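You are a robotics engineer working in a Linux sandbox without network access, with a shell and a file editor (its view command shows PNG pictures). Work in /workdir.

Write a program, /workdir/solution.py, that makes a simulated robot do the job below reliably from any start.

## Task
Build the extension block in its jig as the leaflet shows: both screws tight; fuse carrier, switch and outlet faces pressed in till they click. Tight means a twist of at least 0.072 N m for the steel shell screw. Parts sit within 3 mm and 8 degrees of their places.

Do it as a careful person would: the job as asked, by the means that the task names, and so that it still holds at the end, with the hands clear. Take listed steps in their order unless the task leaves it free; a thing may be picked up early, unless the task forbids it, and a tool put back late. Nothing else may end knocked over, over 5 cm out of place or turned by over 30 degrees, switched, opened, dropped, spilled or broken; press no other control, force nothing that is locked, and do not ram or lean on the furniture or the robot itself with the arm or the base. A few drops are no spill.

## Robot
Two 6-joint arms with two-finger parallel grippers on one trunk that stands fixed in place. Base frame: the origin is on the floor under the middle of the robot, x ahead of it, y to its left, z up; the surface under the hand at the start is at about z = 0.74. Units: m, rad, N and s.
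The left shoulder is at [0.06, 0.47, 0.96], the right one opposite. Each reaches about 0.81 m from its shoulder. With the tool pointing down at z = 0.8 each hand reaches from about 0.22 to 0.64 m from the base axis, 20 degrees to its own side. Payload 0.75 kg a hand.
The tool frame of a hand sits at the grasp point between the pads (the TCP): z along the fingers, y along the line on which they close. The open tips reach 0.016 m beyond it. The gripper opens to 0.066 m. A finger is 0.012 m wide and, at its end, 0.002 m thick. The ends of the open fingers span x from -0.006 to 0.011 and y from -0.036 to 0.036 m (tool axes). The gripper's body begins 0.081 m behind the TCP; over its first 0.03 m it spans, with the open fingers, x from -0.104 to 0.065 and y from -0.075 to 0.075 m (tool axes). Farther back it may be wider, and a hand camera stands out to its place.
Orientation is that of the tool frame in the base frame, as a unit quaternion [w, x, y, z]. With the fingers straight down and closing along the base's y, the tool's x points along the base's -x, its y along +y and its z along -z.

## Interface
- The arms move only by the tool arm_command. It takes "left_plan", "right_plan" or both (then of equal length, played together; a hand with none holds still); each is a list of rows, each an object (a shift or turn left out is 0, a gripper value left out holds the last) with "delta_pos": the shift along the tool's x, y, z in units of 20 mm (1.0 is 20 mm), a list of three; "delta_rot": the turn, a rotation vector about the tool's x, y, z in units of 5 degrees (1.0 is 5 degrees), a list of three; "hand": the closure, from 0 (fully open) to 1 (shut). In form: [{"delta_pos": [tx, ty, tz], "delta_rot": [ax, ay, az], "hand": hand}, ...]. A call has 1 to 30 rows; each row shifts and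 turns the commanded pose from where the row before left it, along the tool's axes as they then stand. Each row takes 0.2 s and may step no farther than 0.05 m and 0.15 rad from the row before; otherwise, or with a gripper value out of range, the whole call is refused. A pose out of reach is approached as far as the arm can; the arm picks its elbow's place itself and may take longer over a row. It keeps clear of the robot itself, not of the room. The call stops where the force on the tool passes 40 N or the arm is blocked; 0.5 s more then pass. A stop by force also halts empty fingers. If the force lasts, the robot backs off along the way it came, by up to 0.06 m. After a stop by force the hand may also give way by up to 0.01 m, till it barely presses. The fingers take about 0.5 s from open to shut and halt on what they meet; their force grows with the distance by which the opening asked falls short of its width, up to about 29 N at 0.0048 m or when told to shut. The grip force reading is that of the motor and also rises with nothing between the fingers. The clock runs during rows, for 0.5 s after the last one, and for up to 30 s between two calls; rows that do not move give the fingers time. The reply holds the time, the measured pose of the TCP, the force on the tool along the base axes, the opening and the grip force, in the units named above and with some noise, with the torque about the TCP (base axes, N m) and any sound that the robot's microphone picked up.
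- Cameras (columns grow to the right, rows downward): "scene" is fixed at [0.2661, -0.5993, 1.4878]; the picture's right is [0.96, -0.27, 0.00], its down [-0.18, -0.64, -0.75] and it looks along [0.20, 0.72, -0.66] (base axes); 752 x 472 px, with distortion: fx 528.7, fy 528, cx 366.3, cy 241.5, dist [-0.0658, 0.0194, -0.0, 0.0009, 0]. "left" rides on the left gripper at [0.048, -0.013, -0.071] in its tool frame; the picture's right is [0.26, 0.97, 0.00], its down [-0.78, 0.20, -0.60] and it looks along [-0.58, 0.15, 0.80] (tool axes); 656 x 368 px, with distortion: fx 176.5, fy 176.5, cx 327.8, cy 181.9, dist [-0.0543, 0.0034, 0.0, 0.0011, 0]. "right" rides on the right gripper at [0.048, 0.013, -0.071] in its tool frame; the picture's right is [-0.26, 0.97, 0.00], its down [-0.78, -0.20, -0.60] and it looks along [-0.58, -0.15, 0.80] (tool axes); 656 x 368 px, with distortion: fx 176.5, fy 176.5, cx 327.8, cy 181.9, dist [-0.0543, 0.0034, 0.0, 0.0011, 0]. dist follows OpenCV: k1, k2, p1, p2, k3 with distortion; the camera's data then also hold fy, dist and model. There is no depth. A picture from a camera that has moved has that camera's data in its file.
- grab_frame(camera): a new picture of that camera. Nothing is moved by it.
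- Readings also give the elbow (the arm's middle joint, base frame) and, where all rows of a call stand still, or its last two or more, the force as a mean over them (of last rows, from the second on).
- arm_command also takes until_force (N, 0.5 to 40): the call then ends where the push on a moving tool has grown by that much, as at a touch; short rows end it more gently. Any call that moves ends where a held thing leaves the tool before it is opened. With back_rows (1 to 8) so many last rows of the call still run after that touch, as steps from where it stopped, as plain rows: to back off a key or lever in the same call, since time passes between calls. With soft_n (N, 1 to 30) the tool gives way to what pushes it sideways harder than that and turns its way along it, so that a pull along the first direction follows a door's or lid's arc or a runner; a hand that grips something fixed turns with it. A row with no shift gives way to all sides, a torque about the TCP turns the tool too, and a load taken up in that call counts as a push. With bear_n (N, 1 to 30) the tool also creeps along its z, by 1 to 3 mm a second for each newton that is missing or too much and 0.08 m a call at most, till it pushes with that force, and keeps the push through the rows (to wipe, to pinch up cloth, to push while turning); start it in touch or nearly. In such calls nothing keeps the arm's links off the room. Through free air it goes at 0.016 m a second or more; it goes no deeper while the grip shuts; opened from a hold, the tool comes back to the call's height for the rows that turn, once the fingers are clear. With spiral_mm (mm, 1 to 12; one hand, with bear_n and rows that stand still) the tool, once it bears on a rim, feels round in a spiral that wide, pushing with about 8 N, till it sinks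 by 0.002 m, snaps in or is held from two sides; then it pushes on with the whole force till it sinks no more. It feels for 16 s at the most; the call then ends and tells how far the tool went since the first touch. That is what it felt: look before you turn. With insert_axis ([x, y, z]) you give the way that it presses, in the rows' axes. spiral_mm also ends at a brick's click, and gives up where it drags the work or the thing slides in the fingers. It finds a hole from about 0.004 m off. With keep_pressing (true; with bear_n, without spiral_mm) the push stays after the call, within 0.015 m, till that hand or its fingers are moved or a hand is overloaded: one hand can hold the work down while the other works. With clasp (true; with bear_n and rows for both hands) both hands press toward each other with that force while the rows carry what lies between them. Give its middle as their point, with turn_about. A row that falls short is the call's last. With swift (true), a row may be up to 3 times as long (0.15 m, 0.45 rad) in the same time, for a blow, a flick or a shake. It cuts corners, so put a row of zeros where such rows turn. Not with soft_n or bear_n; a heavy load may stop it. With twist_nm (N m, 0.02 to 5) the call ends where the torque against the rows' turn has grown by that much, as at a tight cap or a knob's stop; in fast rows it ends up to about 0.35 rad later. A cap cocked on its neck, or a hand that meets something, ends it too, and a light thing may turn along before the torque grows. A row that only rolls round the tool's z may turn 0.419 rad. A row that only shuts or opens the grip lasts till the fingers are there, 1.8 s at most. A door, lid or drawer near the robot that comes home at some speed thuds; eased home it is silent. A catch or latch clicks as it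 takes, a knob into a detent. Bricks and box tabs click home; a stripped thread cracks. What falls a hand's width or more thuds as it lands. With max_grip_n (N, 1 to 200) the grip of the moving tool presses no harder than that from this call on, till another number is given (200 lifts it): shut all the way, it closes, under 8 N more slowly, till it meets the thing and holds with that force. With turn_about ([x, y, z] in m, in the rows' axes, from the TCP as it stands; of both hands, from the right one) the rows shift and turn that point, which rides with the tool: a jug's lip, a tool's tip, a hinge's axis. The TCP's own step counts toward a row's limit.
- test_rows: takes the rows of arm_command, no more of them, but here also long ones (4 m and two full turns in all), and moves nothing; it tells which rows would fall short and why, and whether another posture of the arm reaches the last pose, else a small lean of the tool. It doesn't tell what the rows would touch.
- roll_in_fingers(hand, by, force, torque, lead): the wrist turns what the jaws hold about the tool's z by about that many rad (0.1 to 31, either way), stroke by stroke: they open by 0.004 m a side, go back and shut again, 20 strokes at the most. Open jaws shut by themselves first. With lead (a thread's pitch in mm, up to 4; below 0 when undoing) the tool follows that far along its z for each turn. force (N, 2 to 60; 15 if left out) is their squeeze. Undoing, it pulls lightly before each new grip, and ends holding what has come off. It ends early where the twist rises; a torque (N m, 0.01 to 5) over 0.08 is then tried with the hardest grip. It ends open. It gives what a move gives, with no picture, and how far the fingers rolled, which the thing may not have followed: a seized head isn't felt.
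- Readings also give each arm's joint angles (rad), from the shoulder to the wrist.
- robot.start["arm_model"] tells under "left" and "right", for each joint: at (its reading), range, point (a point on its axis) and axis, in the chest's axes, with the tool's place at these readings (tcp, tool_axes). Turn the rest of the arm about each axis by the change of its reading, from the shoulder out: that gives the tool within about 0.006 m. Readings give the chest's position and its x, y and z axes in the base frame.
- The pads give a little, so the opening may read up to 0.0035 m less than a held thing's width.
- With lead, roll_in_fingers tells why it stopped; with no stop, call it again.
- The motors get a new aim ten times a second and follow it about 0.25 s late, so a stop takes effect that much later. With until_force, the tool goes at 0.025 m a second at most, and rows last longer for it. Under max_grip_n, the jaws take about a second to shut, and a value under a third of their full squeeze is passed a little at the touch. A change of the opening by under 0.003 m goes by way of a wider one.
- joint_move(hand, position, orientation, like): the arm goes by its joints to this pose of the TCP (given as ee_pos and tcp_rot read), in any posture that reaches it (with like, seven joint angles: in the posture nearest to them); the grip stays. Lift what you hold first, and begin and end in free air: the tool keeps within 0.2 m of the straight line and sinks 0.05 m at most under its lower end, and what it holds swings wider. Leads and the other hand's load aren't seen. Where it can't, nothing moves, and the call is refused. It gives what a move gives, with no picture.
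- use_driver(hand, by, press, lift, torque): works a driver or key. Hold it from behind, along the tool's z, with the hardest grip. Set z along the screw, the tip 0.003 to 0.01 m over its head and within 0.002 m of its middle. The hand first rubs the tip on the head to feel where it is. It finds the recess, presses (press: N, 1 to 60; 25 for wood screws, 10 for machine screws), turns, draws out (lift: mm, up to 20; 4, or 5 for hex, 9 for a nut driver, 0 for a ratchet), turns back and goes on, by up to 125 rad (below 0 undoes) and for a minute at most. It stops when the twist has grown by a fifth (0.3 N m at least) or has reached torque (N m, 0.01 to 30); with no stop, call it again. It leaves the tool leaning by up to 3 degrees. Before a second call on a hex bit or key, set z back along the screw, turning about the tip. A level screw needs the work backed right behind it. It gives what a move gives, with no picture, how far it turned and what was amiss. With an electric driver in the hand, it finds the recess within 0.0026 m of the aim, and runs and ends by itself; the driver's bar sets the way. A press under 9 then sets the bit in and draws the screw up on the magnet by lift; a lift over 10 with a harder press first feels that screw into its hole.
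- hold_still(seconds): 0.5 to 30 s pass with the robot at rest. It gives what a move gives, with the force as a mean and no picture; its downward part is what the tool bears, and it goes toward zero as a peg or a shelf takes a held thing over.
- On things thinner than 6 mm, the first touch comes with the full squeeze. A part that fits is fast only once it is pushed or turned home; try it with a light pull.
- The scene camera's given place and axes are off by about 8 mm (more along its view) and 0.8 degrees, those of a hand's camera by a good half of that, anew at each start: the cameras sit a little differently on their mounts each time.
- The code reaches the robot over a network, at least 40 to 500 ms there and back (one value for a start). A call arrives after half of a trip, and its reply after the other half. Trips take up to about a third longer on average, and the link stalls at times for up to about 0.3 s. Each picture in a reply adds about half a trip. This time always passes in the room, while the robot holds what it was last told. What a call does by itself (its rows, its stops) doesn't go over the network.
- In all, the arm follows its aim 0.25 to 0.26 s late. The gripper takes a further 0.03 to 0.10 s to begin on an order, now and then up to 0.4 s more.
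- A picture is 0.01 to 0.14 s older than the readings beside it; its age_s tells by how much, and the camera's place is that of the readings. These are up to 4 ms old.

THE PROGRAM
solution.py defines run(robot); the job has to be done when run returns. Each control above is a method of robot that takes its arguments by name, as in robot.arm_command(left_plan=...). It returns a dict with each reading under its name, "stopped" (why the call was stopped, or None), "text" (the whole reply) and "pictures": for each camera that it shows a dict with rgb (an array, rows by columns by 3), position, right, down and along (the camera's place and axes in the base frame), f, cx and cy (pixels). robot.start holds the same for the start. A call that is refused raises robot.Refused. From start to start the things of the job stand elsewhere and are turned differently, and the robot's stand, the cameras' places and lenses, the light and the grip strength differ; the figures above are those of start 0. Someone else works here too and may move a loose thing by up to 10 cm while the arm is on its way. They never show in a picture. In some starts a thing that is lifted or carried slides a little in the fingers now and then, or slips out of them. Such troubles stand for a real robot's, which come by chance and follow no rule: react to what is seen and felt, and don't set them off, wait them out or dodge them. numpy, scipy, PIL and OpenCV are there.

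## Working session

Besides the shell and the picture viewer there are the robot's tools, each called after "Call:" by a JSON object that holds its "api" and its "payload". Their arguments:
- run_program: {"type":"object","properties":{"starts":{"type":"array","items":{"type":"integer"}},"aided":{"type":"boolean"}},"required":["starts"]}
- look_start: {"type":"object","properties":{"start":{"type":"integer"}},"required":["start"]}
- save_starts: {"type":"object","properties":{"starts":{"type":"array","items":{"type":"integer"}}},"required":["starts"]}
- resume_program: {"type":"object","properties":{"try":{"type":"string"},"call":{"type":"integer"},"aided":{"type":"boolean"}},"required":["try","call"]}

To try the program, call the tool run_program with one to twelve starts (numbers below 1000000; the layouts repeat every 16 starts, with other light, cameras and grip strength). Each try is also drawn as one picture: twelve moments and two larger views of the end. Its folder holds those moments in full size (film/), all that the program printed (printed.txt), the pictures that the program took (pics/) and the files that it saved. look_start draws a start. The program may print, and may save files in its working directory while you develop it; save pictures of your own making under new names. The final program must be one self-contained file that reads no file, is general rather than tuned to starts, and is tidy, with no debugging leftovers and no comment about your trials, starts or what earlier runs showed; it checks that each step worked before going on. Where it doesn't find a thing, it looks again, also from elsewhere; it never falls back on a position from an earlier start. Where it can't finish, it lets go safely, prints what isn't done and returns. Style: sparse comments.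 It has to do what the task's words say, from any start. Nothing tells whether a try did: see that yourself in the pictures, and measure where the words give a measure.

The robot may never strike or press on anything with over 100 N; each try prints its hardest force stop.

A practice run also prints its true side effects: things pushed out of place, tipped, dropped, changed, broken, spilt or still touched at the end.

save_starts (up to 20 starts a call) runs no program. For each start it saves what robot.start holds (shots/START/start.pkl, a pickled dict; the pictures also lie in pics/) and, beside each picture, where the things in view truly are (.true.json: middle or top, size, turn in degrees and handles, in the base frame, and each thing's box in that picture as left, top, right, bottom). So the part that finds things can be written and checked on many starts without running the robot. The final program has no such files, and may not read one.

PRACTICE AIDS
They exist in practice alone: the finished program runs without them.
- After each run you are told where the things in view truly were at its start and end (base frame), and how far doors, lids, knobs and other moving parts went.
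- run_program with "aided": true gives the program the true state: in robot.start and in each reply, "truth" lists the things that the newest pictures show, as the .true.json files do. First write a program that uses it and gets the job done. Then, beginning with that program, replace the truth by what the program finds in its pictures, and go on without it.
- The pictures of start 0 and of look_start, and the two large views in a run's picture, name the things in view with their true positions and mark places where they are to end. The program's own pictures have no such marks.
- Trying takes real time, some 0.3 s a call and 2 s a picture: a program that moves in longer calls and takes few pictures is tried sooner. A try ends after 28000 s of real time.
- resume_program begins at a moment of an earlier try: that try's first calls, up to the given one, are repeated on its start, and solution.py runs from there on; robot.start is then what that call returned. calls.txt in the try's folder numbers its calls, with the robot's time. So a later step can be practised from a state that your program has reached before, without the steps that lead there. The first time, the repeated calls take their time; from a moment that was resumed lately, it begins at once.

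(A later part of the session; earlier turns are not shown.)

```bash
cd /workdir; grep -n "def drv" -A14 dev/aid.py; grep -hE " tip |driver right|driver left|\] set \[" runs/031_start{39,40,47,32}/log.txt | cut -c1-150; ls runs/031_start39 | grep bit | head -40; awk -F'[][ ]' '$2>=1058 && $2<=1320' runs/031_start39/log.txt | grep -E "return|down|TROUBLE|handle|slide|board|tip" | cut -c1-190
```

```text
49:    def drv(s): return ' '.join(f"drv {(apply(inv(s.jig()),t['centre'])[:2]*1e3).round()} z{(t['foot_top_z'][0]-.752)*1e3:.0f} t{90-t['tilt']}" for t in s.new if 'driver' in t['name'] and t['centre'][0]<.5)
50-    def rel(s,part):
51-        "true place of a part relative to the lower shell"
52-        t=s.true(part.kind,part.T); J=s.jig()
53-        return f"true {(apply(inv(J),t['centre'])*1e3).round(0)} yaw {t['yaw']-yaw_of(J)/DEG:.0f} tilt {t['tilt']} z {[round((z-.752)*1e3) for z in t['foot_top_z']]}"
54-def checkpoint(S,tag):
55-    os.makedirs('state',exist_ok=True)
56-    d=dict(jig=S.jig,home=S.home,parts=[(p.kind.name,p.T,p.seat,p.grip) for p in S.parts],
57-           arms={h:{**{k:v for k,v in vars(a).items() if k not in('robot','reply','masks','part')},'part':a.part and S.parts.index(a.part)} for h,a in S.arms.items()})
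58-    pickle.dump(d,open(f'state/{DEV.robot.n}.pkl','wb')); note('CHECKPOINT',tag)
59-def restore(S,path):
60-    d=pickle.load(open(path,'rb')); S.jig,S.home=d['jig'],d['home']; S.parts=[]
61-    for n,T,seat,grip in d['parts']:
62-        k=[k for k in KINDS if k.name==n][0]; p=Part(k,T); p.T=T; p.grip=grip; p.seat=None if seat is None else min(k.seats,key=lambda s:norm((s-seat)[:3,3])); S.parts.append(p)
63-    for h,v in d['arms'].items():
[629 1127s c50] driver right 31.0 [-0.8 -1.   0.1 -0.8 -3.3 -8.9] drv [ 237. -104.] z4 t1
[643 1164s c52]  tip 0.41 [ 1.5 -4.6  8.3] local [-145.4    0.7   -4. ] drv [-104.    1.] z41 t2
[646 1171s c52] set [2.0, -0.0, -1.2, -0.3] drv [-105.    1.] z31 t3
[656 1191s c52] driver left 33.1 [ 1.5  1.4  0.1  3.1 -3.8  0.2] drv [-105.    2.] z32 t3
[681 1241s c54]  tip 0.51 [-1.1  6.7 10.3] local [-149.3    1.5   -1.6] drv [237. -99.] z66 t3
[685 1251s c54] set [-0.1, 0.5, -6.0, -0.6] drv [239. -98.] z51 t2
[699 1285s c56]  tip 0.48 [ 4.8 -3.1  8.4] local [-149.9    4.5   -6.8] drv [239. -95.] z66 t3
[704 1297s c56] set [-1.0, -1.3, -4.7, 0.1] drv [238. -99.] z54 t2
[718 1327s c57]  tip 0.59 [-2.4  0.6 10.7] local [-149.     1.2   -4.6] drv [239. -99.] z67 t1
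[721 1334s c57] set [0.3, 0.1, -4.4, -0.3] drv [239. -98.] z53 t2
[736 1368s c58]  tip 0.55 [ 0.4 -1.6  8.4] local [-149.6   -0.2   -6.6] drv [241. -99.] z64 t2
[740 1378s c58] set [0.1, 0.8, -5.3, -0.9] drv [239. -99.] z52 t3
[755 1414s c60]  tip 0.54 [ 0.1 -2.5  9. ] local [-149.6   -0.6   -8.4] drv [ 241. -100.] z65 t2
[758 1422s c60] set [0.2, 1.2, -6.4, -0.8] drv [239. -99.] z51 t3
[902 1662s c61] driver right 28.6 [ 0.5  0.4 -0.9  1.9 -1.9  4. ] drv [238. -99.] z3 t3
[915 1694s c63]  tip 0.44 [ 4.7  2.4 17.4] local [  4.9  -0.1 164.2] drv [75.  4.] z29 t5
[925 1717s c63] set [4.0, 2.8, 16.9, -0.2] drv [78.  2.] z29 t5
[974 1790s c65]  tip 0.47 [-11.2   0.1  14.4] local [ -5.4  -3.4 166.7] drv [77. -3.] z29 t4
[987 1818s c65] set [-1.5, -0.3, -3.7, -0.4] drv [ 83. -14.] z12 t-2
[1002 1856s c67]  tip 0.21 [ -4.2 -19.3   4.9] local [-14.1  13.4 170.6] drv [ 85. -13.] z26 t-2
[1012 1877s c67] set [-0.5, -0.2, -2.7, 0.1] drv [ 74. -13.] z18 t4
[1027 1910s c69]  tip 0.29 [-5.4 -7.5 13.9] local [-22.2  17.6 166.9] drv [ 77. -11.] z32 t4
[1035 1930s c69] set [-1.0, -1.0, -5.6, -0.1] drv [ 74. -13.] z13 t6
[1051 1970s c72]  tip 0.24 [  2.1 -11.1   9.2] local [-22.9  28.7 164.2] drv [ 73. -12.] z19 t6
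[1056 1981s c72] set [0.3, -0.2, -3.4, -0.2] drv [ 66. -13.] z13 t10
[1071 2017s c73]  tip 0.21 [-0.5 -5.1  9.2] local [-21.   33.8 164.7] drv [222. -94.] z43 t9
[1077 2030s c73] set [-0.1, 0.6, -5.5, -0.1] drv [219. -93.] z32 t11
[637 1161s c48] driver right 29.9 [ 0.4 -1.   1.3  0.7 -5.  -8.5] drv [ 237. -105.] z4 t1
[651 1198s c50]  tip 0.38 [-0.9 -3.2  7.8] local [-148.2   -1.3   -2.8] drv [-105.   -1.] z41 t2
[658 1215s c50] set [0.6, -0.1, -2.3, -0.7] drv [-104.    1.] z31 t3
[669 1238s c50] driver left 32.8 [ 0.7  0.   0.2 -0.5 -5.7 -2.1] drv [-104.    1.] z32 t3
[691 1289s c52]  tip 0.58 [-3.   9.3 11.7] local [-148.5   -1.2    6.1] drv [ 234. -104.] z67 t4
[695 1299s c52] set [0.9, 0.8, -4.8, 0.4] drv [ 236. -103.] z52 t2
[799 1511s c53] driver right 28.7 [ 0.8 -0.7 -0.4 -2.8 -5.9 -0.8] drv [240. -95.] z4 t1
[812 1542s c54]  tip 0.49 [ 2.9 -3.7  9.8] local [  3.8   4.5 162.3] drv [77.  0.] z43 t2
[816 1550s c54] set [1.2, -0.2, 1.6, 0.3] drv [75.  2.] z32 t3
[841 1597s c55]  tip 0.51 [-2.8  6.2  8.6] local [ -3.9   1.1 166.2] drv [237. -98.] z64 t2
[845 1605s c55] set [-0.7, 0.3, -4.8, 0.0] drv [239. -97.] z54 t2
[676 1128s c52] driver right 29.9 [-0.3  0.3  0.  -4.8 -6.7  0.5] drv [ 237. -104.] z4 t1
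[690 1163s c54]  tip 0.39 [ 1.7 -6.1  6.4] local [-148.1    0.3   -4.8] drv [-102.    1.] z41 t2
[693 1170s c54] set [0.4, -1.1, -2.6, 0.2] drv [-103.    2.] z31 t3
[703 1185s c54] driver left 32.6 [1.6 0.7 0.2 1.9 2.6 4. ] drv [-104.    2.] z32 t3
[726 1232s c56]  tip 0.5 [-0.7  5.3 11.3] local [-148.2    1.1   -1.8] drv [ 239. -101.] z67 t4
[730 1241s c56] set [0.5, 0.2, -4.9, -1.3] drv [ 239. -101.] z53 t3
[744 1275s c58]  tip 0.47 [ 3.1  0.4 10.8] local [-147.7    2.6   -2.6] drv [239. -98.] z68 t3
[750 1290s c58] set [0.2, 0.1, -4.5, 0.0] drv [ 240. -101.] z53 t2
[856 1497s c59] driver right 29.9 [ 0.6 -0.6 -0.4 -1.  -3.1 -0.7] drv [240. -97.] z4 t1
[870 1532s c61]  tip 0.36 [ 6.6 -2.2 13.9] local [  4.5   3.8 162. ] drv [78.  1.] z47 t3
[875 1541s c61] set [1.2, 0.2, 0.9, 0.2] drv [77.  0.] z31 t4
[892 1575s c62]  tip 0.54 [-1.8  5.5 10.7] local [ -4.9   0.4 165.3] drv [240. -96.] z66 t3
[899 1589s c62] set [-0.7, 1.3, -4.2, -0.4] drv [240. -95.] z54 t2
[915 1630s c64]  tip 0.47 [ 0.2 -1.5 10. ] local [ -2.7   0.9 166. ] drv [242. -96.] z69 t2
[921 1641s c64] set [0.8, -0.2, -4.6, 0.1] drv [241. -96.] z54 t2
[699 1231s c62] driver right 29.2 [-0.1  0.5  0.7 -1.5  0.4 -1.6] drv [ 239. -105.] z4 t2
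[712 1258s c63]  tip 0.48 [ 0.4 -2.1  8.4] local [-147.1   -0.1   -2.9] drv [-101.    3.] z41 t2
[719 1275s c63] set [1.2, -0.7, -0.1, 0.4] drv [-102.    1.] z32 t3
[729 1293s c63] driver left 32.9 [-0.   0.4  0.5 -3.2  0.8  2.2] drv [-102.    1.] z33 t3
[756 1345s c65]  tip 0.44 [ 0.   5.3 10. ] local [-149.9    1.8   -0.5] drv [241. -95.] z67 t3
[759 1352s c65] set [0.3, 1.4, -4.6, 1.0] drv [243. -96.] z53 t3
[773 1385s c66]  tip 0.52 [ 2.8 -3.5  9.6] local [-149.3    4.8   -4.8] drv [244. -94.] z67 t3
[776 1392s c66] set [0.2, -1.3, -6.3, 0.0] drv [242. -95.] z52 t2
[892 1623s c67] driver right 31.0 [ 1.9 -0.7 -1.9 -6.6 -2.   4. ] drv [243. -93.] z4 t1
[906 1660s c69]  tip 0.27 [ 7.2  0.5 18. ] local [  5.    2.1 159.3] drv [74.  6.] z50 t3
[913 1675s c69] set [1.0, 0.5, 2.1, 0.1] drv [75.  3.] z31 t3
[935 1716s c70]  tip 0.46 [ 0.3  4.3 15. ] local [ -0.6   1.5 161.8] drv [241. -93.] z71 t2
[940 1726s c70] set [0.8, -0.5, -5.6, -0.2] drv [242. -93.] z51 t2
[954 1754s c71]  tip 0.55 [-3.4  2.4  9.8] local [ -5.    1.5 161.6] drv [243. -95.] z66 t1
[959 1764s c71] set [0.0, -0.8, -5.4, -0.4] drv [243. -93.] z52 t2
[973 1797s c72]  tip 0.28 [-0.1 -2.5 11.3] local [ -3.9   4.9 161.3] drv [245. -93.] z68 t1
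[979 1810s c73] set [0.6, 0.1, -5.5, -0.3] drv [243. -94.] z51 t2
[1071 2017s c73]  tip 0.21 [-0.5 -5.1  9.2] local [-21.   33.8 164.7] drv [222. -94.] z43 t9
[1078 2031s c73]   down [  3.1   0.6 -12.9  -0.8  -4.1  -2.4] drv [218. -90.] z25 t11
[1079 2033s c73]   down [ 10.9  -0.9 -42.4   0.1 -23.6  -5.4] drv [220. -86.] z-4 t11
[1082 2036s c73] returned drv [219. -84.] z-4 t10
[1085 2041s c73] returned drv [272. -77.] z-16 t-11
[1195 2216s c75] handle left 0.16 [-248.4    0.    17. ] 14.5 [-0.1 -0.7 -0.2 -6.3  4.3 -6. ]
[1204 2231s c75] handle right 0.19 [182.218 -33.     17.044] 0.0 [-3.2  2.1  0.  -0.7  0.3  1.5]
[1215 2249s c75] handle right 0.19 [182.218 -33.     17.044] 0.0 [ 0.2  0.1  0.9 -3.9 -1.9 -1.3]
[1226 2267s c75] handle right 0.19 [182.218 -33.     17.044] 0.0 [-8.2  5.5  1.6 -3.4  1.4 11.8]
[1230 2274s c75] TROUBLE the board could not be taken hold of
[1243 2298s c76] handle left 0.16 [-248.4    0.    17. ] 14.3 [ 0.6  0.5 -0.2 -2.  -0.2  2.3]
[1252 2312s c76] handle right 0.19 [182.218 -33.     17.044] 27.8 [ 0.   0.3 -0.1  2.9 -2.3  1.3]
[1254 2315s c76]  slide [ 7.6 -0.   0.3] [7.5 0.1 0.4] [[6.1, -0.0, -2.5], [6.1, -0.0, -2.5]] [[-20.1, 6.6, 9.8], [-17.6, -8.1, 9.9]] [None, None]
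[1256 2317s c76]  slide [6.  0.3 0.4] [3.5 0.  0.9] [[7.0, 0.0, -2.5], [6.6, -0.0, -2.5]] [[-19.6, 3.9, 7.3], [-16.7, -5.5, 5.6]] [None, None]
[1258 2320s c76]  slide [4.4 0.  0. ] [3.9 0.1 1.2] [[7.7, 0.0, -2.5], [7.2, -0.0, -2.5]] [[-18.3, 4.0, 6.1], [-16.2, -6.0, 4.0]] [None, None]
[1260 2322s c76]  slide [2.7 0.3 0.2] [3.4 0.4 1.1] [[8.1, 0.0, -2.5], [7.7, 0.1, -2.5]] [[-17.6, 2.6, 4.3], [-17.2, -6.1, 5.5]] [None, None]
[1262 2325s c76]  slide [ 2.2 -0.2  0. ] [3.  0.3 1.4] [[8.4, 0.0, -2.5], [8.2, 0.1, -2.5]] [[-16.6, 2.7, 5.5], [-16.7, -6.9, 4.9]] [None, None]
[1264 2327s c76]  slide [ 1.  -0.4 -0.1] [1.5 0.4 1.2] [[8.6, -0.1, -2.5], [8.4, 0.2, -2.5]] [[-17.1, 1.6, 3.7], [-16.6, -4.6, 2.8]] [None, None]
[1266 2330s c76]  slide [ 1.6 -0.4 -0.1] [1.1 0.7 1. ] [[8.8, -0.1, -2.5], [8.6, 0.3, -2.5]] [[-16.3, 2.7, 2.2], [-16.8, -5.6, 3.7]] [None, None]
[1268 2332s c76]  slide [ 1.6 -0.6 -0.2] [2.1 0.9 1.1] [[9.1, -0.2, -2.5], [8.9, 0.4, -2.5]] [[-18.3, 2.8, 4.6], [-18.2, -6.6, 4.0]] [None, None]
[1270 2334s c76]  slide [ 1.6 -0.9 -0.2] [6.6 0.9 1.2] [[9.3, -0.3, -2.5], [9.9, 0.5, -2.5]] [[-17.6, 3.0, 3.4], [-23.1, -8.6, 7.8]] [None, None]
[1272 2337s c76]  slide [ 0.1 -1.2 -0.6] [ 1.5 -0.1  1.3] [[9.3, -0.5, -2.7], [10.1, 0.5, -2.5]] [[-16.9, 3.4, 3.2], [-17.7, -5.8, 3.5]] [None, None]
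[1274 2339s c76]  slide [ 0.6 -1.8 -0.4] [1.  0.6 1.3] [[9.4, -0.8, -2.6], [10.2, 0.6, -2.5]] [[-17.9, 3.9, 4.2], [-18.8, -4.6, 3.4]] [None, None]
[1276 2342s c76]  slide [ 0.7 -1.2 -0.6] [-0.2  1.4  1. ] [[9.5, -1.0, -2.7], [10.2, 0.8, -2.5]] [[-18.2, 4.0, 4.6], [-18.9, -5.8, 3.7]] [None, None]
[1278 2344s c76]  slide [ 0.6 -1.  -0.5] [-0.   2.   1.3] [[9.6, -1.1, -2.8], [10.2, 1.1, -2.5]] [[-20.4, 5.4, 6.1], [-19.8, -7.1, 4.3]] [None, None]
[1280 2347s c76]  slide [ 1.  -0.7 -0.6] [-0.1  2.6  1.2] [[9.8, -1.2, -2.9], [10.2, 1.5, -2.5]] [[-19.9, 4.8, 6.2], [-21.2, -8.3, 4.2]] [None, None]
[1282 2349s c76]  slide [ 1.5 -0.2 -0.6] [-0.4  2.8  1.1] [[10.0, -1.3, -3.1], [10.1, 1.9, -2.5]] [[-21.7, 5.0, 7.2], [-20.1, -7.5, 3.8]] [None, None]
[1284 2352s c76]  slide [ 1.3 -0.6 -0.7] [0.2 2.6 1.4] [[10.2, -1.4, -3.3], [10.2, 2.3, -2.5]] [[-21.1, 4.6, 5.7], [-22.6, -9.4, 6.7]] [None, None]
[1286 2354s c76]  slide [ 0.5 -0.6 -0.5] [0.1 2.3 1.4] [[10.2, -1.4, -3.3], [10.2, 2.7, -2.5]] [[-21.2, 5.9, 6.2], [-22.1, -10.3, 5.5]] [None, None]
[1288 2356s c76]  slide [-1.5 -1.8 -0.5] [-0.2  2.3  1.3] [[10.0, -1.7, -3.4], [10.1, 3.0, -2.5]] [[-15.4, 1.9, 4.6], [-20.0, -8.6, 4.8]] [None, None]
[1290 2357s c76]  slide [-1.7 -1.8 -0.5] [-0.3  2.2  1.3] [[9.8, -2.0, -3.4], [10.1, 3.3, -2.5]] [[-13.3, 2.6, 5.1], [-20.8, -10.4, 4.8]] [None, None]
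[1292 2359s c76]  slide [-1.8 -1.8 -0.4] [-0.4  2.2  1.3] [[9.5, -2.2, -3.4], [10.0, 3.7, -2.5]] [[-10.7, 1.9, 5.0], [-21.0, -10.2, 4.2]] [None, None]
[1294 2360s c76]  slide [-1.8 -1.8 -0.4] [-0.5  2.3  1.1] [[9.2, -2.5, -3.4], [9.9, 4.0, -2.5]] [[-7.2, 1.2, 5.7], [-13.6, -4.5, 5.1]] [None, None]
[1296 2362s c76]  slide [-1.9 -1.8 -0.4] [-0.5  2.3  1.2] [[8.9, -2.8, -3.4], [9.9, 4.3, -2.5]] [[-10.0, 2.6, 5.5], [-13.0, -6.1, 4.7]] [None, None]
[1298 2364s c76]  slide [-2.  -1.9 -0.4] [-0.6  2.2  1.2] [[8.6, -3.0, -3.3], [9.8, 4.7, -2.5]] [[-9.4, 2.0, 6.4], [-13.3, -6.6, 3.5]] [None, None]
```

```bash
cd /workdir; cat src/60_handling.py; sed -n 1,200p dev/aid.py | grep -n "def work" -A32
```

```text
# ---------------------------------------------------------------- picking up and setting down

SHELL_BLOCKS = (walls(0, 214, 50, 3, 0, RIM) + [box(0, 0, 214, 50, 0, 7)] + [box(x, 0, 10, 10, 0, 27) for x in SCREW_X]
                + [box(a * 94, b * 23.3, 8, 2.4, 0, 20) for a in (-1, 1) for b in (-1, 1)])
WORKING_X = .415
PATIENCE = 3800  # s, after which nothing is retried
TRAIL = .07  # the share of the board's way by which loose parts slip back on it
HANDLES = {'right': [((187, -33), 28), ((152, -100), 22)], 'left': [((-245, 0), 16), ((-245, 40), 16), ((-165, 0), 16)]}
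HANDLE_ZONES = {'right': box(172, -65, 52, 128, 0, 30), 'left': box(-245, 0, 20, 52, 0, 30)}


class Handling(Finder):
    def obstacles(self, without=None, sunk=0):
        if not self.parts:
            return super().obstacles()
        return Obstacles(self.furniture(sunk) + [around(self.jig, solid, 'shell') for solid in SHELL_BLOCKS]
                         + [part.block() for part in self.parts if part is not without and part.grip is None])

    def working_pose(self):
        return self.home @ at(y=min(WORKING_X - self.home[0, 3], 0) / MM)

    def handle_zone(self, side):
        return around(self.jig, HANDLE_ZONES[side])

    def lid_zone(self):
        return around(self.jig, box(*FREE_MIDDLE, 232, 64, 0, 30))

    def rides(self, part):
        local = inv(self.jig) @ part.T
        return (apply(local, part.kind.shape.corners)[:, 2].min() > -.003
                and inside_board(apply(local, part.kind.middle)) > (.025 if part.kind is UPPER else 0))

    def crowding(self, arm, T, width, obstacles, gaps=(.012, .007)):
        """The cost of having the fingers around a thing at this tool pose, and the opening for it."""
        near, best = obstacles.near(T[:3, 3], .17), (np.inf, OPEN)
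        shut = near.arm_clearance(arm.side, inverse(arm.side, T), hand_points(width))
        for k, opening in enumerate(np.minimum(width + np.array(gaps), OPEN)):
            if shut > .001 and best[0] > .4 * k:
                clearances = near.distances(apply(T, hand_points(opening))).min(1)
                above = near.distances(apply(shifted(T, .015 * Z), hand_points(opening))).min()
                room, body = min(shut, clearances.min(), above), clearances[-len(HAND_POINTS):].min()
                cost = .4 * k + (max(.005 - room, 0) / .0025) ** 2 + (max(.015 - body, 0) / .008) ** 2
                best = min(best, (cost if room > .001 else np.inf, opening))
        return best

    def askew_grips(self, part):
        """Grips that are turned about the vertical from the part's sides; span is the part's width as they meet it."""
        grips, up = [], part.T[2, :3]
        for grip, skew in itertools.product(part.kind.grips, np.array([-36, -24, -12, 12, 24, 36]) * DEG):
            if abs(up @ grip.T[:3, 1]) < .15 and up @ grip.T[:3, 2] < -.5:
                T = nudged(grip.T, np.r_[0, 0, 0, up * skew], part.kind.middle)
                span = max(np.ptp(part.kind.shape.corners @ T[:3, 1]).round(3), grip.width)
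                grips += [Record(T=T, width=grip.width, span=span, cost=grip.cost + 2 * abs(skew))] * int(span < OPEN - .008)
        return grips

    def plan(self, part, goals, grips, seating=False):
        """The best arm and grip to take the part to one of the goals, each a cost and a pose in the jig's frame."""
        kind, best = part.kind, Record(cost=np.inf, part=part)
        if not (goals and grips):
            return best
        here, there = self.obstacles(part, 3), self.obstacles(part, 0 if seating else 3)
        extra, places = np.array([cost for cost, _ in goals]), self.jig @ np.array([T for _, T in goals])
        places[:, 2, 3] += (kind.catch + .003) * (seating and kind in (SCREW, FACE))
        if part.grip is None:
            tools = part.T @ np.array([grip.T for grip in grips])
            failures = sum((norm(tools[:, :3, 3] - T[:3, 3]) < .015) & ((tools * T)[:, :3, :3].sum((1, 2)) > 2.88)
                           for T in part.shunned)
            options = [(cost + grip.cost, arm, grip) for arm in self.arms.values()
                       for cost, grip in zip(awkwardness(arm.side, tools) + .5 * failures ** 3, grips) if cost < np.inf]
        else:
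            options = [(0, arm, Record(T=part.grip, width=arm.widths[0], span=arm.opening))
                       for arm in self.arms.values() if arm.part is part]
        checks = 0
        for cost, arm, grip in sorted(options, key=lambda option: option[0]):
            if cost + extra.min() > best.cost - .05 or checks > 2500:
                break
            puts = extra + awkwardness(arm.side, places @ grip.T) * (1 + seating)
            puts += .7 * sway(arm.side, places @ grip.T) * (seating and kind is SCREW)
            if cost + puts.min() >= best.cost - .05:
                continue
            crowded, opening = self.crowding(arm, part.T @ grip.T, grip.span, here) if part.grip is None else (0, OPEN)
            for k in np.argsort(puts)[:12]:
                checks += 1
                total = cost + crowded + puts[k]
                if total >= best.cost - .05:
                    break
                total += self.crowding(arm, places[k] @ grip.T, grip.span, there, (.007,))[0] * (1 + seating)
                if total < best.cost:
                    best = Record(cost=total, part=part, arm=arm, G=grip.T, width=grip.width, span=grip.span,
                                  opening=opening, pick_cost=cost + crowded, goal=goals[k][1])
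        return best

    def plan_seating(self, part, seat):
        """A screw's foot is only in view with the camera's side level or a little lowered."""
        grips = [copy.copy(grip) for grip in part.kind.grips if grip.seating]
        for grip in grips:
            grip.cost += 2.5 * max(grip.T[2, 0], 0) * (part.kind is SCREW)
        return self.plan(part, [(0, seat @ twin) for twin in part.kind.twins], grips, True)

    def plan_rest(self, part, seats):
        """To a free place that is handy for one of the seats, upright or a quarter turn nearer to it.

        Failing that, the part makes a detour: it is only moved, as it lies and however it can be gripped.
        """
        kind = part.kind
        tips = [np.eye(3)] if part.T[2, 2] > -.5 else [R for R in flat_poses(kind) if abs(R[2, 2]) < .5]
        plan = self.plan(part, self.rest_goals(part, seats, tips), kind.grips)
        plan.detour, extra = False, 5 + 2 * part.detours
        if plan.cost > extra + 2 and part.grip is None:
            obstacles = self.obstacles(part, 3)
            goals = [(cost + extra + self.uprighting_cost(kind, self.jig @ T, obstacles), T)
                     for cost, T in self.rest_goals(part, seats, [part.T[:3, :3]])]
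            other = self.plan(part, goals, kind.grips + self.askew_grips(part))
            other.detour = True
            return min(plan, other, key=lambda plan: plan.cost)
        return plan

    def uprighting_cost(self, kind, T, obstacles):
        """How much worse than at best a part in this pose could be gripped to stand it up."""
        grips = [grip for grip in kind.grips if grip.T[2, 2] < -.68 and (T @ grip.T)[2, 2] < -.62]
        options = [(cost + grip.cost, arm, grip) for arm in self.arms.values() if grips
                   for cost, grip in zip(awkwardness(arm.side, T @ np.array([grip.T for grip in grips])), grips)]
        return min([4] + [cost + self.crowding(arm, T @ grip.T, grip.width, obstacles)[0] - 1.2 * (T[2, 2] < .5)
                          for cost, arm, grip in sorted(options, key=lambda option: option[0])[:2] if cost < 4])

    def rest_goals(self, part, seats, tips):
        kind, cell, low = part.kind, .005, np.array([-.48, -.3, 0])
        grid = low + cell * np.moveaxis(np.indices((192, 80, 1)), 0, -1)[:, :, 0]
        inside = inside_board(grid)
        grid[..., 2] = -BOARD_THICKNESS * MM * (inside < 0)
        things = Obstacles([b for b in self.obstacles(part).blocks if b.name not in ('bench', 'board')]
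                           + [self.handle_zone(side) for side in HANDLES]
                           + [self.lid_zone() for other in self.others(part) if other.kind is UPPER and not self.rides(other)])
        room = np.array([things.distances(apply(self.jig, row + .005 * Z)).min(1) for row in grid])
        bench = np.minimum(np.abs(grid[..., 0]) - BOARD[2] / 2 * MM - .008,
                           apply(inv(self.home) @ self.jig, grid)[..., 1] - BENCH_FRONT * MM)
        bench = np.minimum(bench, .3 - np.abs(grid[..., 0]))
        room = np.minimum(room, np.where(inside > 0, inside + .012 * (kind is UPPER), bench))
        spots, work = grid[::3, ::3].reshape(-1, 3), self.working_pose()
        room = np.minimum(room, np.roll(room, -round(TRAIL * norm(gap(self.jig, work)[:3]) / cell), 1))
        later = np.where(spots[:, 2:] < 0, apply(self.jig, spots), apply(work, spots))
        handy = [norm((later - shoulder)[:, :2]) for shoulder in SHOULDER.values()
                 if min(norm(((work @ seat)[:3, 3] - shoulder)[:2]) for seat in seats) < .61]
        fixed = 25 * np.clip(np.min(handy, 0) - .55, 0, .2) + 1. * (spots[:, 2] < 0) + 1.5 * norm(spots - [0, -.11, 0])
        goals, wanted = [], .03 if kind is SCREW else .022
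        for tip, yaw in itertools.product(tips, np.arange(0, 360, 30) * DEG):
            R = rot(Z * yaw) @ tip
            skin = (kind.skin - kind.middle) @ R.T
            index = np.clip((spots[:, None, :2] + skin[:, :2] - low[:2]) / cell + .5, 0, np.array(room.shape) - 1).astype(int)
            free = room[index[..., 0], index[..., 1]].min(1)
            costs = fixed + (np.maximum(wanted - free, 0) / .012) ** 2 + .2 * abs(np.sin(yaw)) + 99 * (free < .008)
            foot = -(kind.shape.corners - kind.middle) @ R[2]
            goals += [(costs[k], pose(R, spots[k] + Z * foot.max() - R @ kind.middle)) for k in np.argsort(costs)[:120:2]
                      if costs[k] < 99]
        return goals

    def take_bearings(self, arm, exact=False):
        arm.reset()
        arm.stay(1)
        return self.look(arm, exact)

    def lower(self, arm, T, **options):
        """Comes down on a tool pose from above, correcting on the way."""
        arm.move(shifted(T, .019 * Z), step=.009, **options)
        for height in .013, .006, 0:
            arm.trim()
            arm.move(shifted(T, height * Z), step=.0024, fine=True)
            note('   lower', (gap(shifted(T, height * Z), arm.T)[:3] * 1e3).round(1))  #D

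    def rise(self, arm, height):
        arm.settle()
        T = arm.T
        path = arm.line(shifted(T, .012 * Z), step=.004, fine=True)
        return arm.play(path + list(arm.sweep(path[-1], arm.raised(path[-1], T[2, 3] + height))))

    def refit(self, part, view):
        kind, T = part.kind, part.T
        views = self.screened(kind, [view], self.others(part), part.centre)
        flat, shifts = np.abs(T[2, :3]).max() > .995, lattice((11, 11, 0), 1)
        fits = []
        for turn in (0, -10, 10)[:1 if kind is UPPER or kind is SCREW and flat else 3]:
            start = nudged(T, np.r_[0, 0, 0, 0, 0, turn * DEG], part.centre)
            match = edge_match(kind.shape, start, views, shifts, 1.2) - (norm(shifts) / .04) ** 2
            for shift in [shifts[match.argmax()]] + [0 * Z] * (turn == 0):
                fits.append(self.weigh(kind, shifted(start, shift), flat, views, (2, 2, .4, .3, .3, 5) if flat else (2, 2, 1, 3, 3, 4)))
        found = best_of(fits)
        note('  refit', kind.name, found.worth, found.score, found.colour, (gap(T, found.T) * 1e3).round(1), DEV.robot.err(kind, found.T))  #D
        picture(view, [(kind.shape, found.T)], 'refit')  #D
        if found.worth < kind.sure - .3:
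            raise Lost(f'the {kind.name} is not where it was')
        part.place(found.T)

    def see_held(self, arm, view, floor=None):
        """Fits the held part, which can slide and swing between the pads; floor is its height, if known.

        A long part that stands on something is level, and a picture cannot tell a strip's height.
        """
        part, axes, fits = arm.part, view.tool[:3, :3], []
        kind, T = part.kind, view.tool @ inv(part.grip)
        shape, pad = Hidden(kind.shape, [(self.shell(), self.jig)]), apply(view.tool, np.array([PAD_X, 0, 11]) * MM)
        tall = not floor and kind is not STRIP
        steps = lattice((4, 0, 4), 1) - [0, 0, .002] if tall else lattice((5, 0, 0), .5)
        shifts = steps[:, :1] * unit(np.cross(axes[:, 1], Z)) + steps * Z
        swings = np.arange(-6, 7) * min(3 * DEG, .004 / kind.size)
        for swing in [np.cross(T[:3, 2], Z) @ axes[:, 1]] if floor and kind.long else swings:
            U = nudged(T, np.r_[0, 0, 0, axes[:, 1] * swing], pad)
            U = shifted(U, Z * (floor - apply(U, kind.shape.corners)[:, 2].min())) if floor else U
            costs = (norm(steps) / .02) ** 2 + (swing / .27) ** 2
            k = np.argmax(edge_match(shape, U, [view], shifts, .8) - costs)
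            found = fit([shape], shifted(U, shifts[k]), [view], (.6, .3, .6 if tall else .15, .3, .8, .4), (2, 1.5), axes,
                        kind.middle)
            found.worth = found.score + agreement(kind, found.T, [view])[0] - costs[k]
            fits.append(found)
        found = best_of(fits)  #D
        note('  held', kind.name, found.worth, (gap(inv(view.tool) @ T, inv(view.tool) @ found.T) * [1e3, 1e3, 1e3, 57, 57, 57]).round(1), DEV.robot.err(kind, found.T))  #D
        picture(view, [(kind.shape, found.T)], 'held')  #D
        return best_of(fits)

    def check_hold(self, arm):
        if not arm.holds():
            raise Lost(f'the {arm.part.kind.name} is not held as it should be')

    def pick(self, plan):
        part = plan.part
        if plan.cost == np.inf:
            part.misses.append(part.centre)
            raise Lost(f'no way to grip the {part.kind.name}')
        arm = plan.arm
        note('pick', part.kind.name, arm.side, 'cost', plan.cost, plan.pick_cost, 'tilt', np.arccos(-(part.T @ plan.G)[2, 2]) / DEG, 'q', inverse(arm.side, part.T @ plan.G))  #D
        part.shunned.append(part.T @ plan.G)
        for _ in range(3):
            T, planned = part.T @ plan.G, part.centre
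            start = T @ at(z=-28 * (trunk_room(T) > .04))
            self.go(arm, arm.raised(inverse(arm.side, start), T[2, 3] + .035), max(plan.opening, .04), .015)
            self.refit(part, self.take_bearings(arm))
            if norm(part.centre - planned) < .005:
                break
        T = part.T @ plan.G
        cost, opening = self.crowding(arm, T, plan.span, self.obstacles(part, 3))
        if cost + awkwardness(arm.side, T) > plan.pick_cost + 1 + .7 * part.replans:
            part.replans += 1
            raise Trouble(f'the planned grip does not suit the {part.kind.name}')
        self.lower(arm, T, opening=opening)
        if norm(gap(T, arm.T)[:3]) > .0012:
            arm.trim()
            arm.move(T, step=.001, fine=True)
        note('  at', (gap(T, arm.T) * 1e3).round(1))  #D
        if norm(gap(T, arm.T)[:3]) > .005:
            raise Lost(f'the fingers did not get around the {part.kind.name}')
        arm.settle()
        arm.shut(plan.width, plan.span)
        slip = gap(np.eye(4), inv(T) @ arm.T) * [1, 0, 1, 0, 1, 0]
        part.grip, arm.part = plan.G @ nudged(np.eye(4), slip), part
        note('  width', arm.width * 1e3, (gap(T, arm.T) * 1e3).round(1))  #D
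        if not arm.holds():
            part.misses.append(part.centre)
        self.check_hold(arm)
        self.rise(arm, .03)
        self.check_hold(arm)
        part.shunned.clear()

    def let_go(self, arm, by=.009, push=0):
        part, arm.part = arm.part, None
        part.T, part.grip = arm.T @ inv(part.grip), None
        arm.relax()
        if not push:
            arm.stay(1)
        arm.stay(4, opening=min(max(arm.widths[0], arm.width) + by, OPEN), force=-push * Z)

    def carry(self, arm, goal, height):
        """Takes the held part to a height over a pose in the jig's frame."""
        part = arm.part
        T = shifted(self.jig @ goal @ part.grip, Z * height)
        self.go(arm, arm.raised(inverse(arm.side, T), T[2, 3] + .018), margin=.012)
        arm.reset()
        arm.move(T, step=.005)
        self.check_hold(arm)
        view = self.look(arm, True)
        if part.kind.long:
            arm.holds_at(self.see_held(arm, view).T)

    def set_down(self, plan):
        part, arm = plan.part, plan.arm
        self.carry(arm, plan.goal, .026)
        T = self.jig @ plan.goal
        self.lower(arm, shifted(T @ part.grip, .003 * Z))
        arm.feel_down(.008)
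        note('set down', part.kind.name, plan.goal[:3, 3] * 1e3, (gap(T @ part.grip, arm.T) * 1e3).round(1), DEV.robot.true(part.kind, T)['tilt'])  #D
        self.let_go(arm, .012)
        part.place(shifted(T, gap(T, part.T)[:3] * [1, 1, 0]))
        self.rise(arm, .04)
        note('  ', DEV.robot.err(part.kind, part.T))  #D

    def free_hands(self):
        """Sets down what a hand holds and takes the hands up; tells whether a part's place is unknown after that."""
        unknown = False
        for arm in self.arms.values():
            if arm.part and arm.holds():
                self.rise(arm, .03)
                plan = self.plan_rest(arm.part, arm.part.kind.seats)
                if plan.cost < np.inf:
                    with contextlib.suppress(Trouble):
                        self.set_down(plan)
            if arm.part:
                unknown = True
                if arm.width > .002:
                    arm.feel_down(arm.T[2, 3] - self.jig[2, 3] + .01)
                self.let_go(arm, .012)
            if arm.T[2, 3] < self.jig[2, 3] + .06:
                self.rise(arm, .04)
        return unknown

    def recover(self, part, trouble):
        note('TROUBLE', trouble)  #D
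        if max(arm.reply['time'] for arm in self.arms.values()) > PATIENCE:
            raise trouble
        if (self.free_hands() or isinstance(trouble, Lost)) and part:
            with contextlib.suppress(Trouble):
                self.find(part)

    def shift(self, plan):
        self.pick(plan)
        self.set_down(plan)
        plan.part.detours += plan.detour
        if plan.span > plan.width:
            self.find(plan.part)
```

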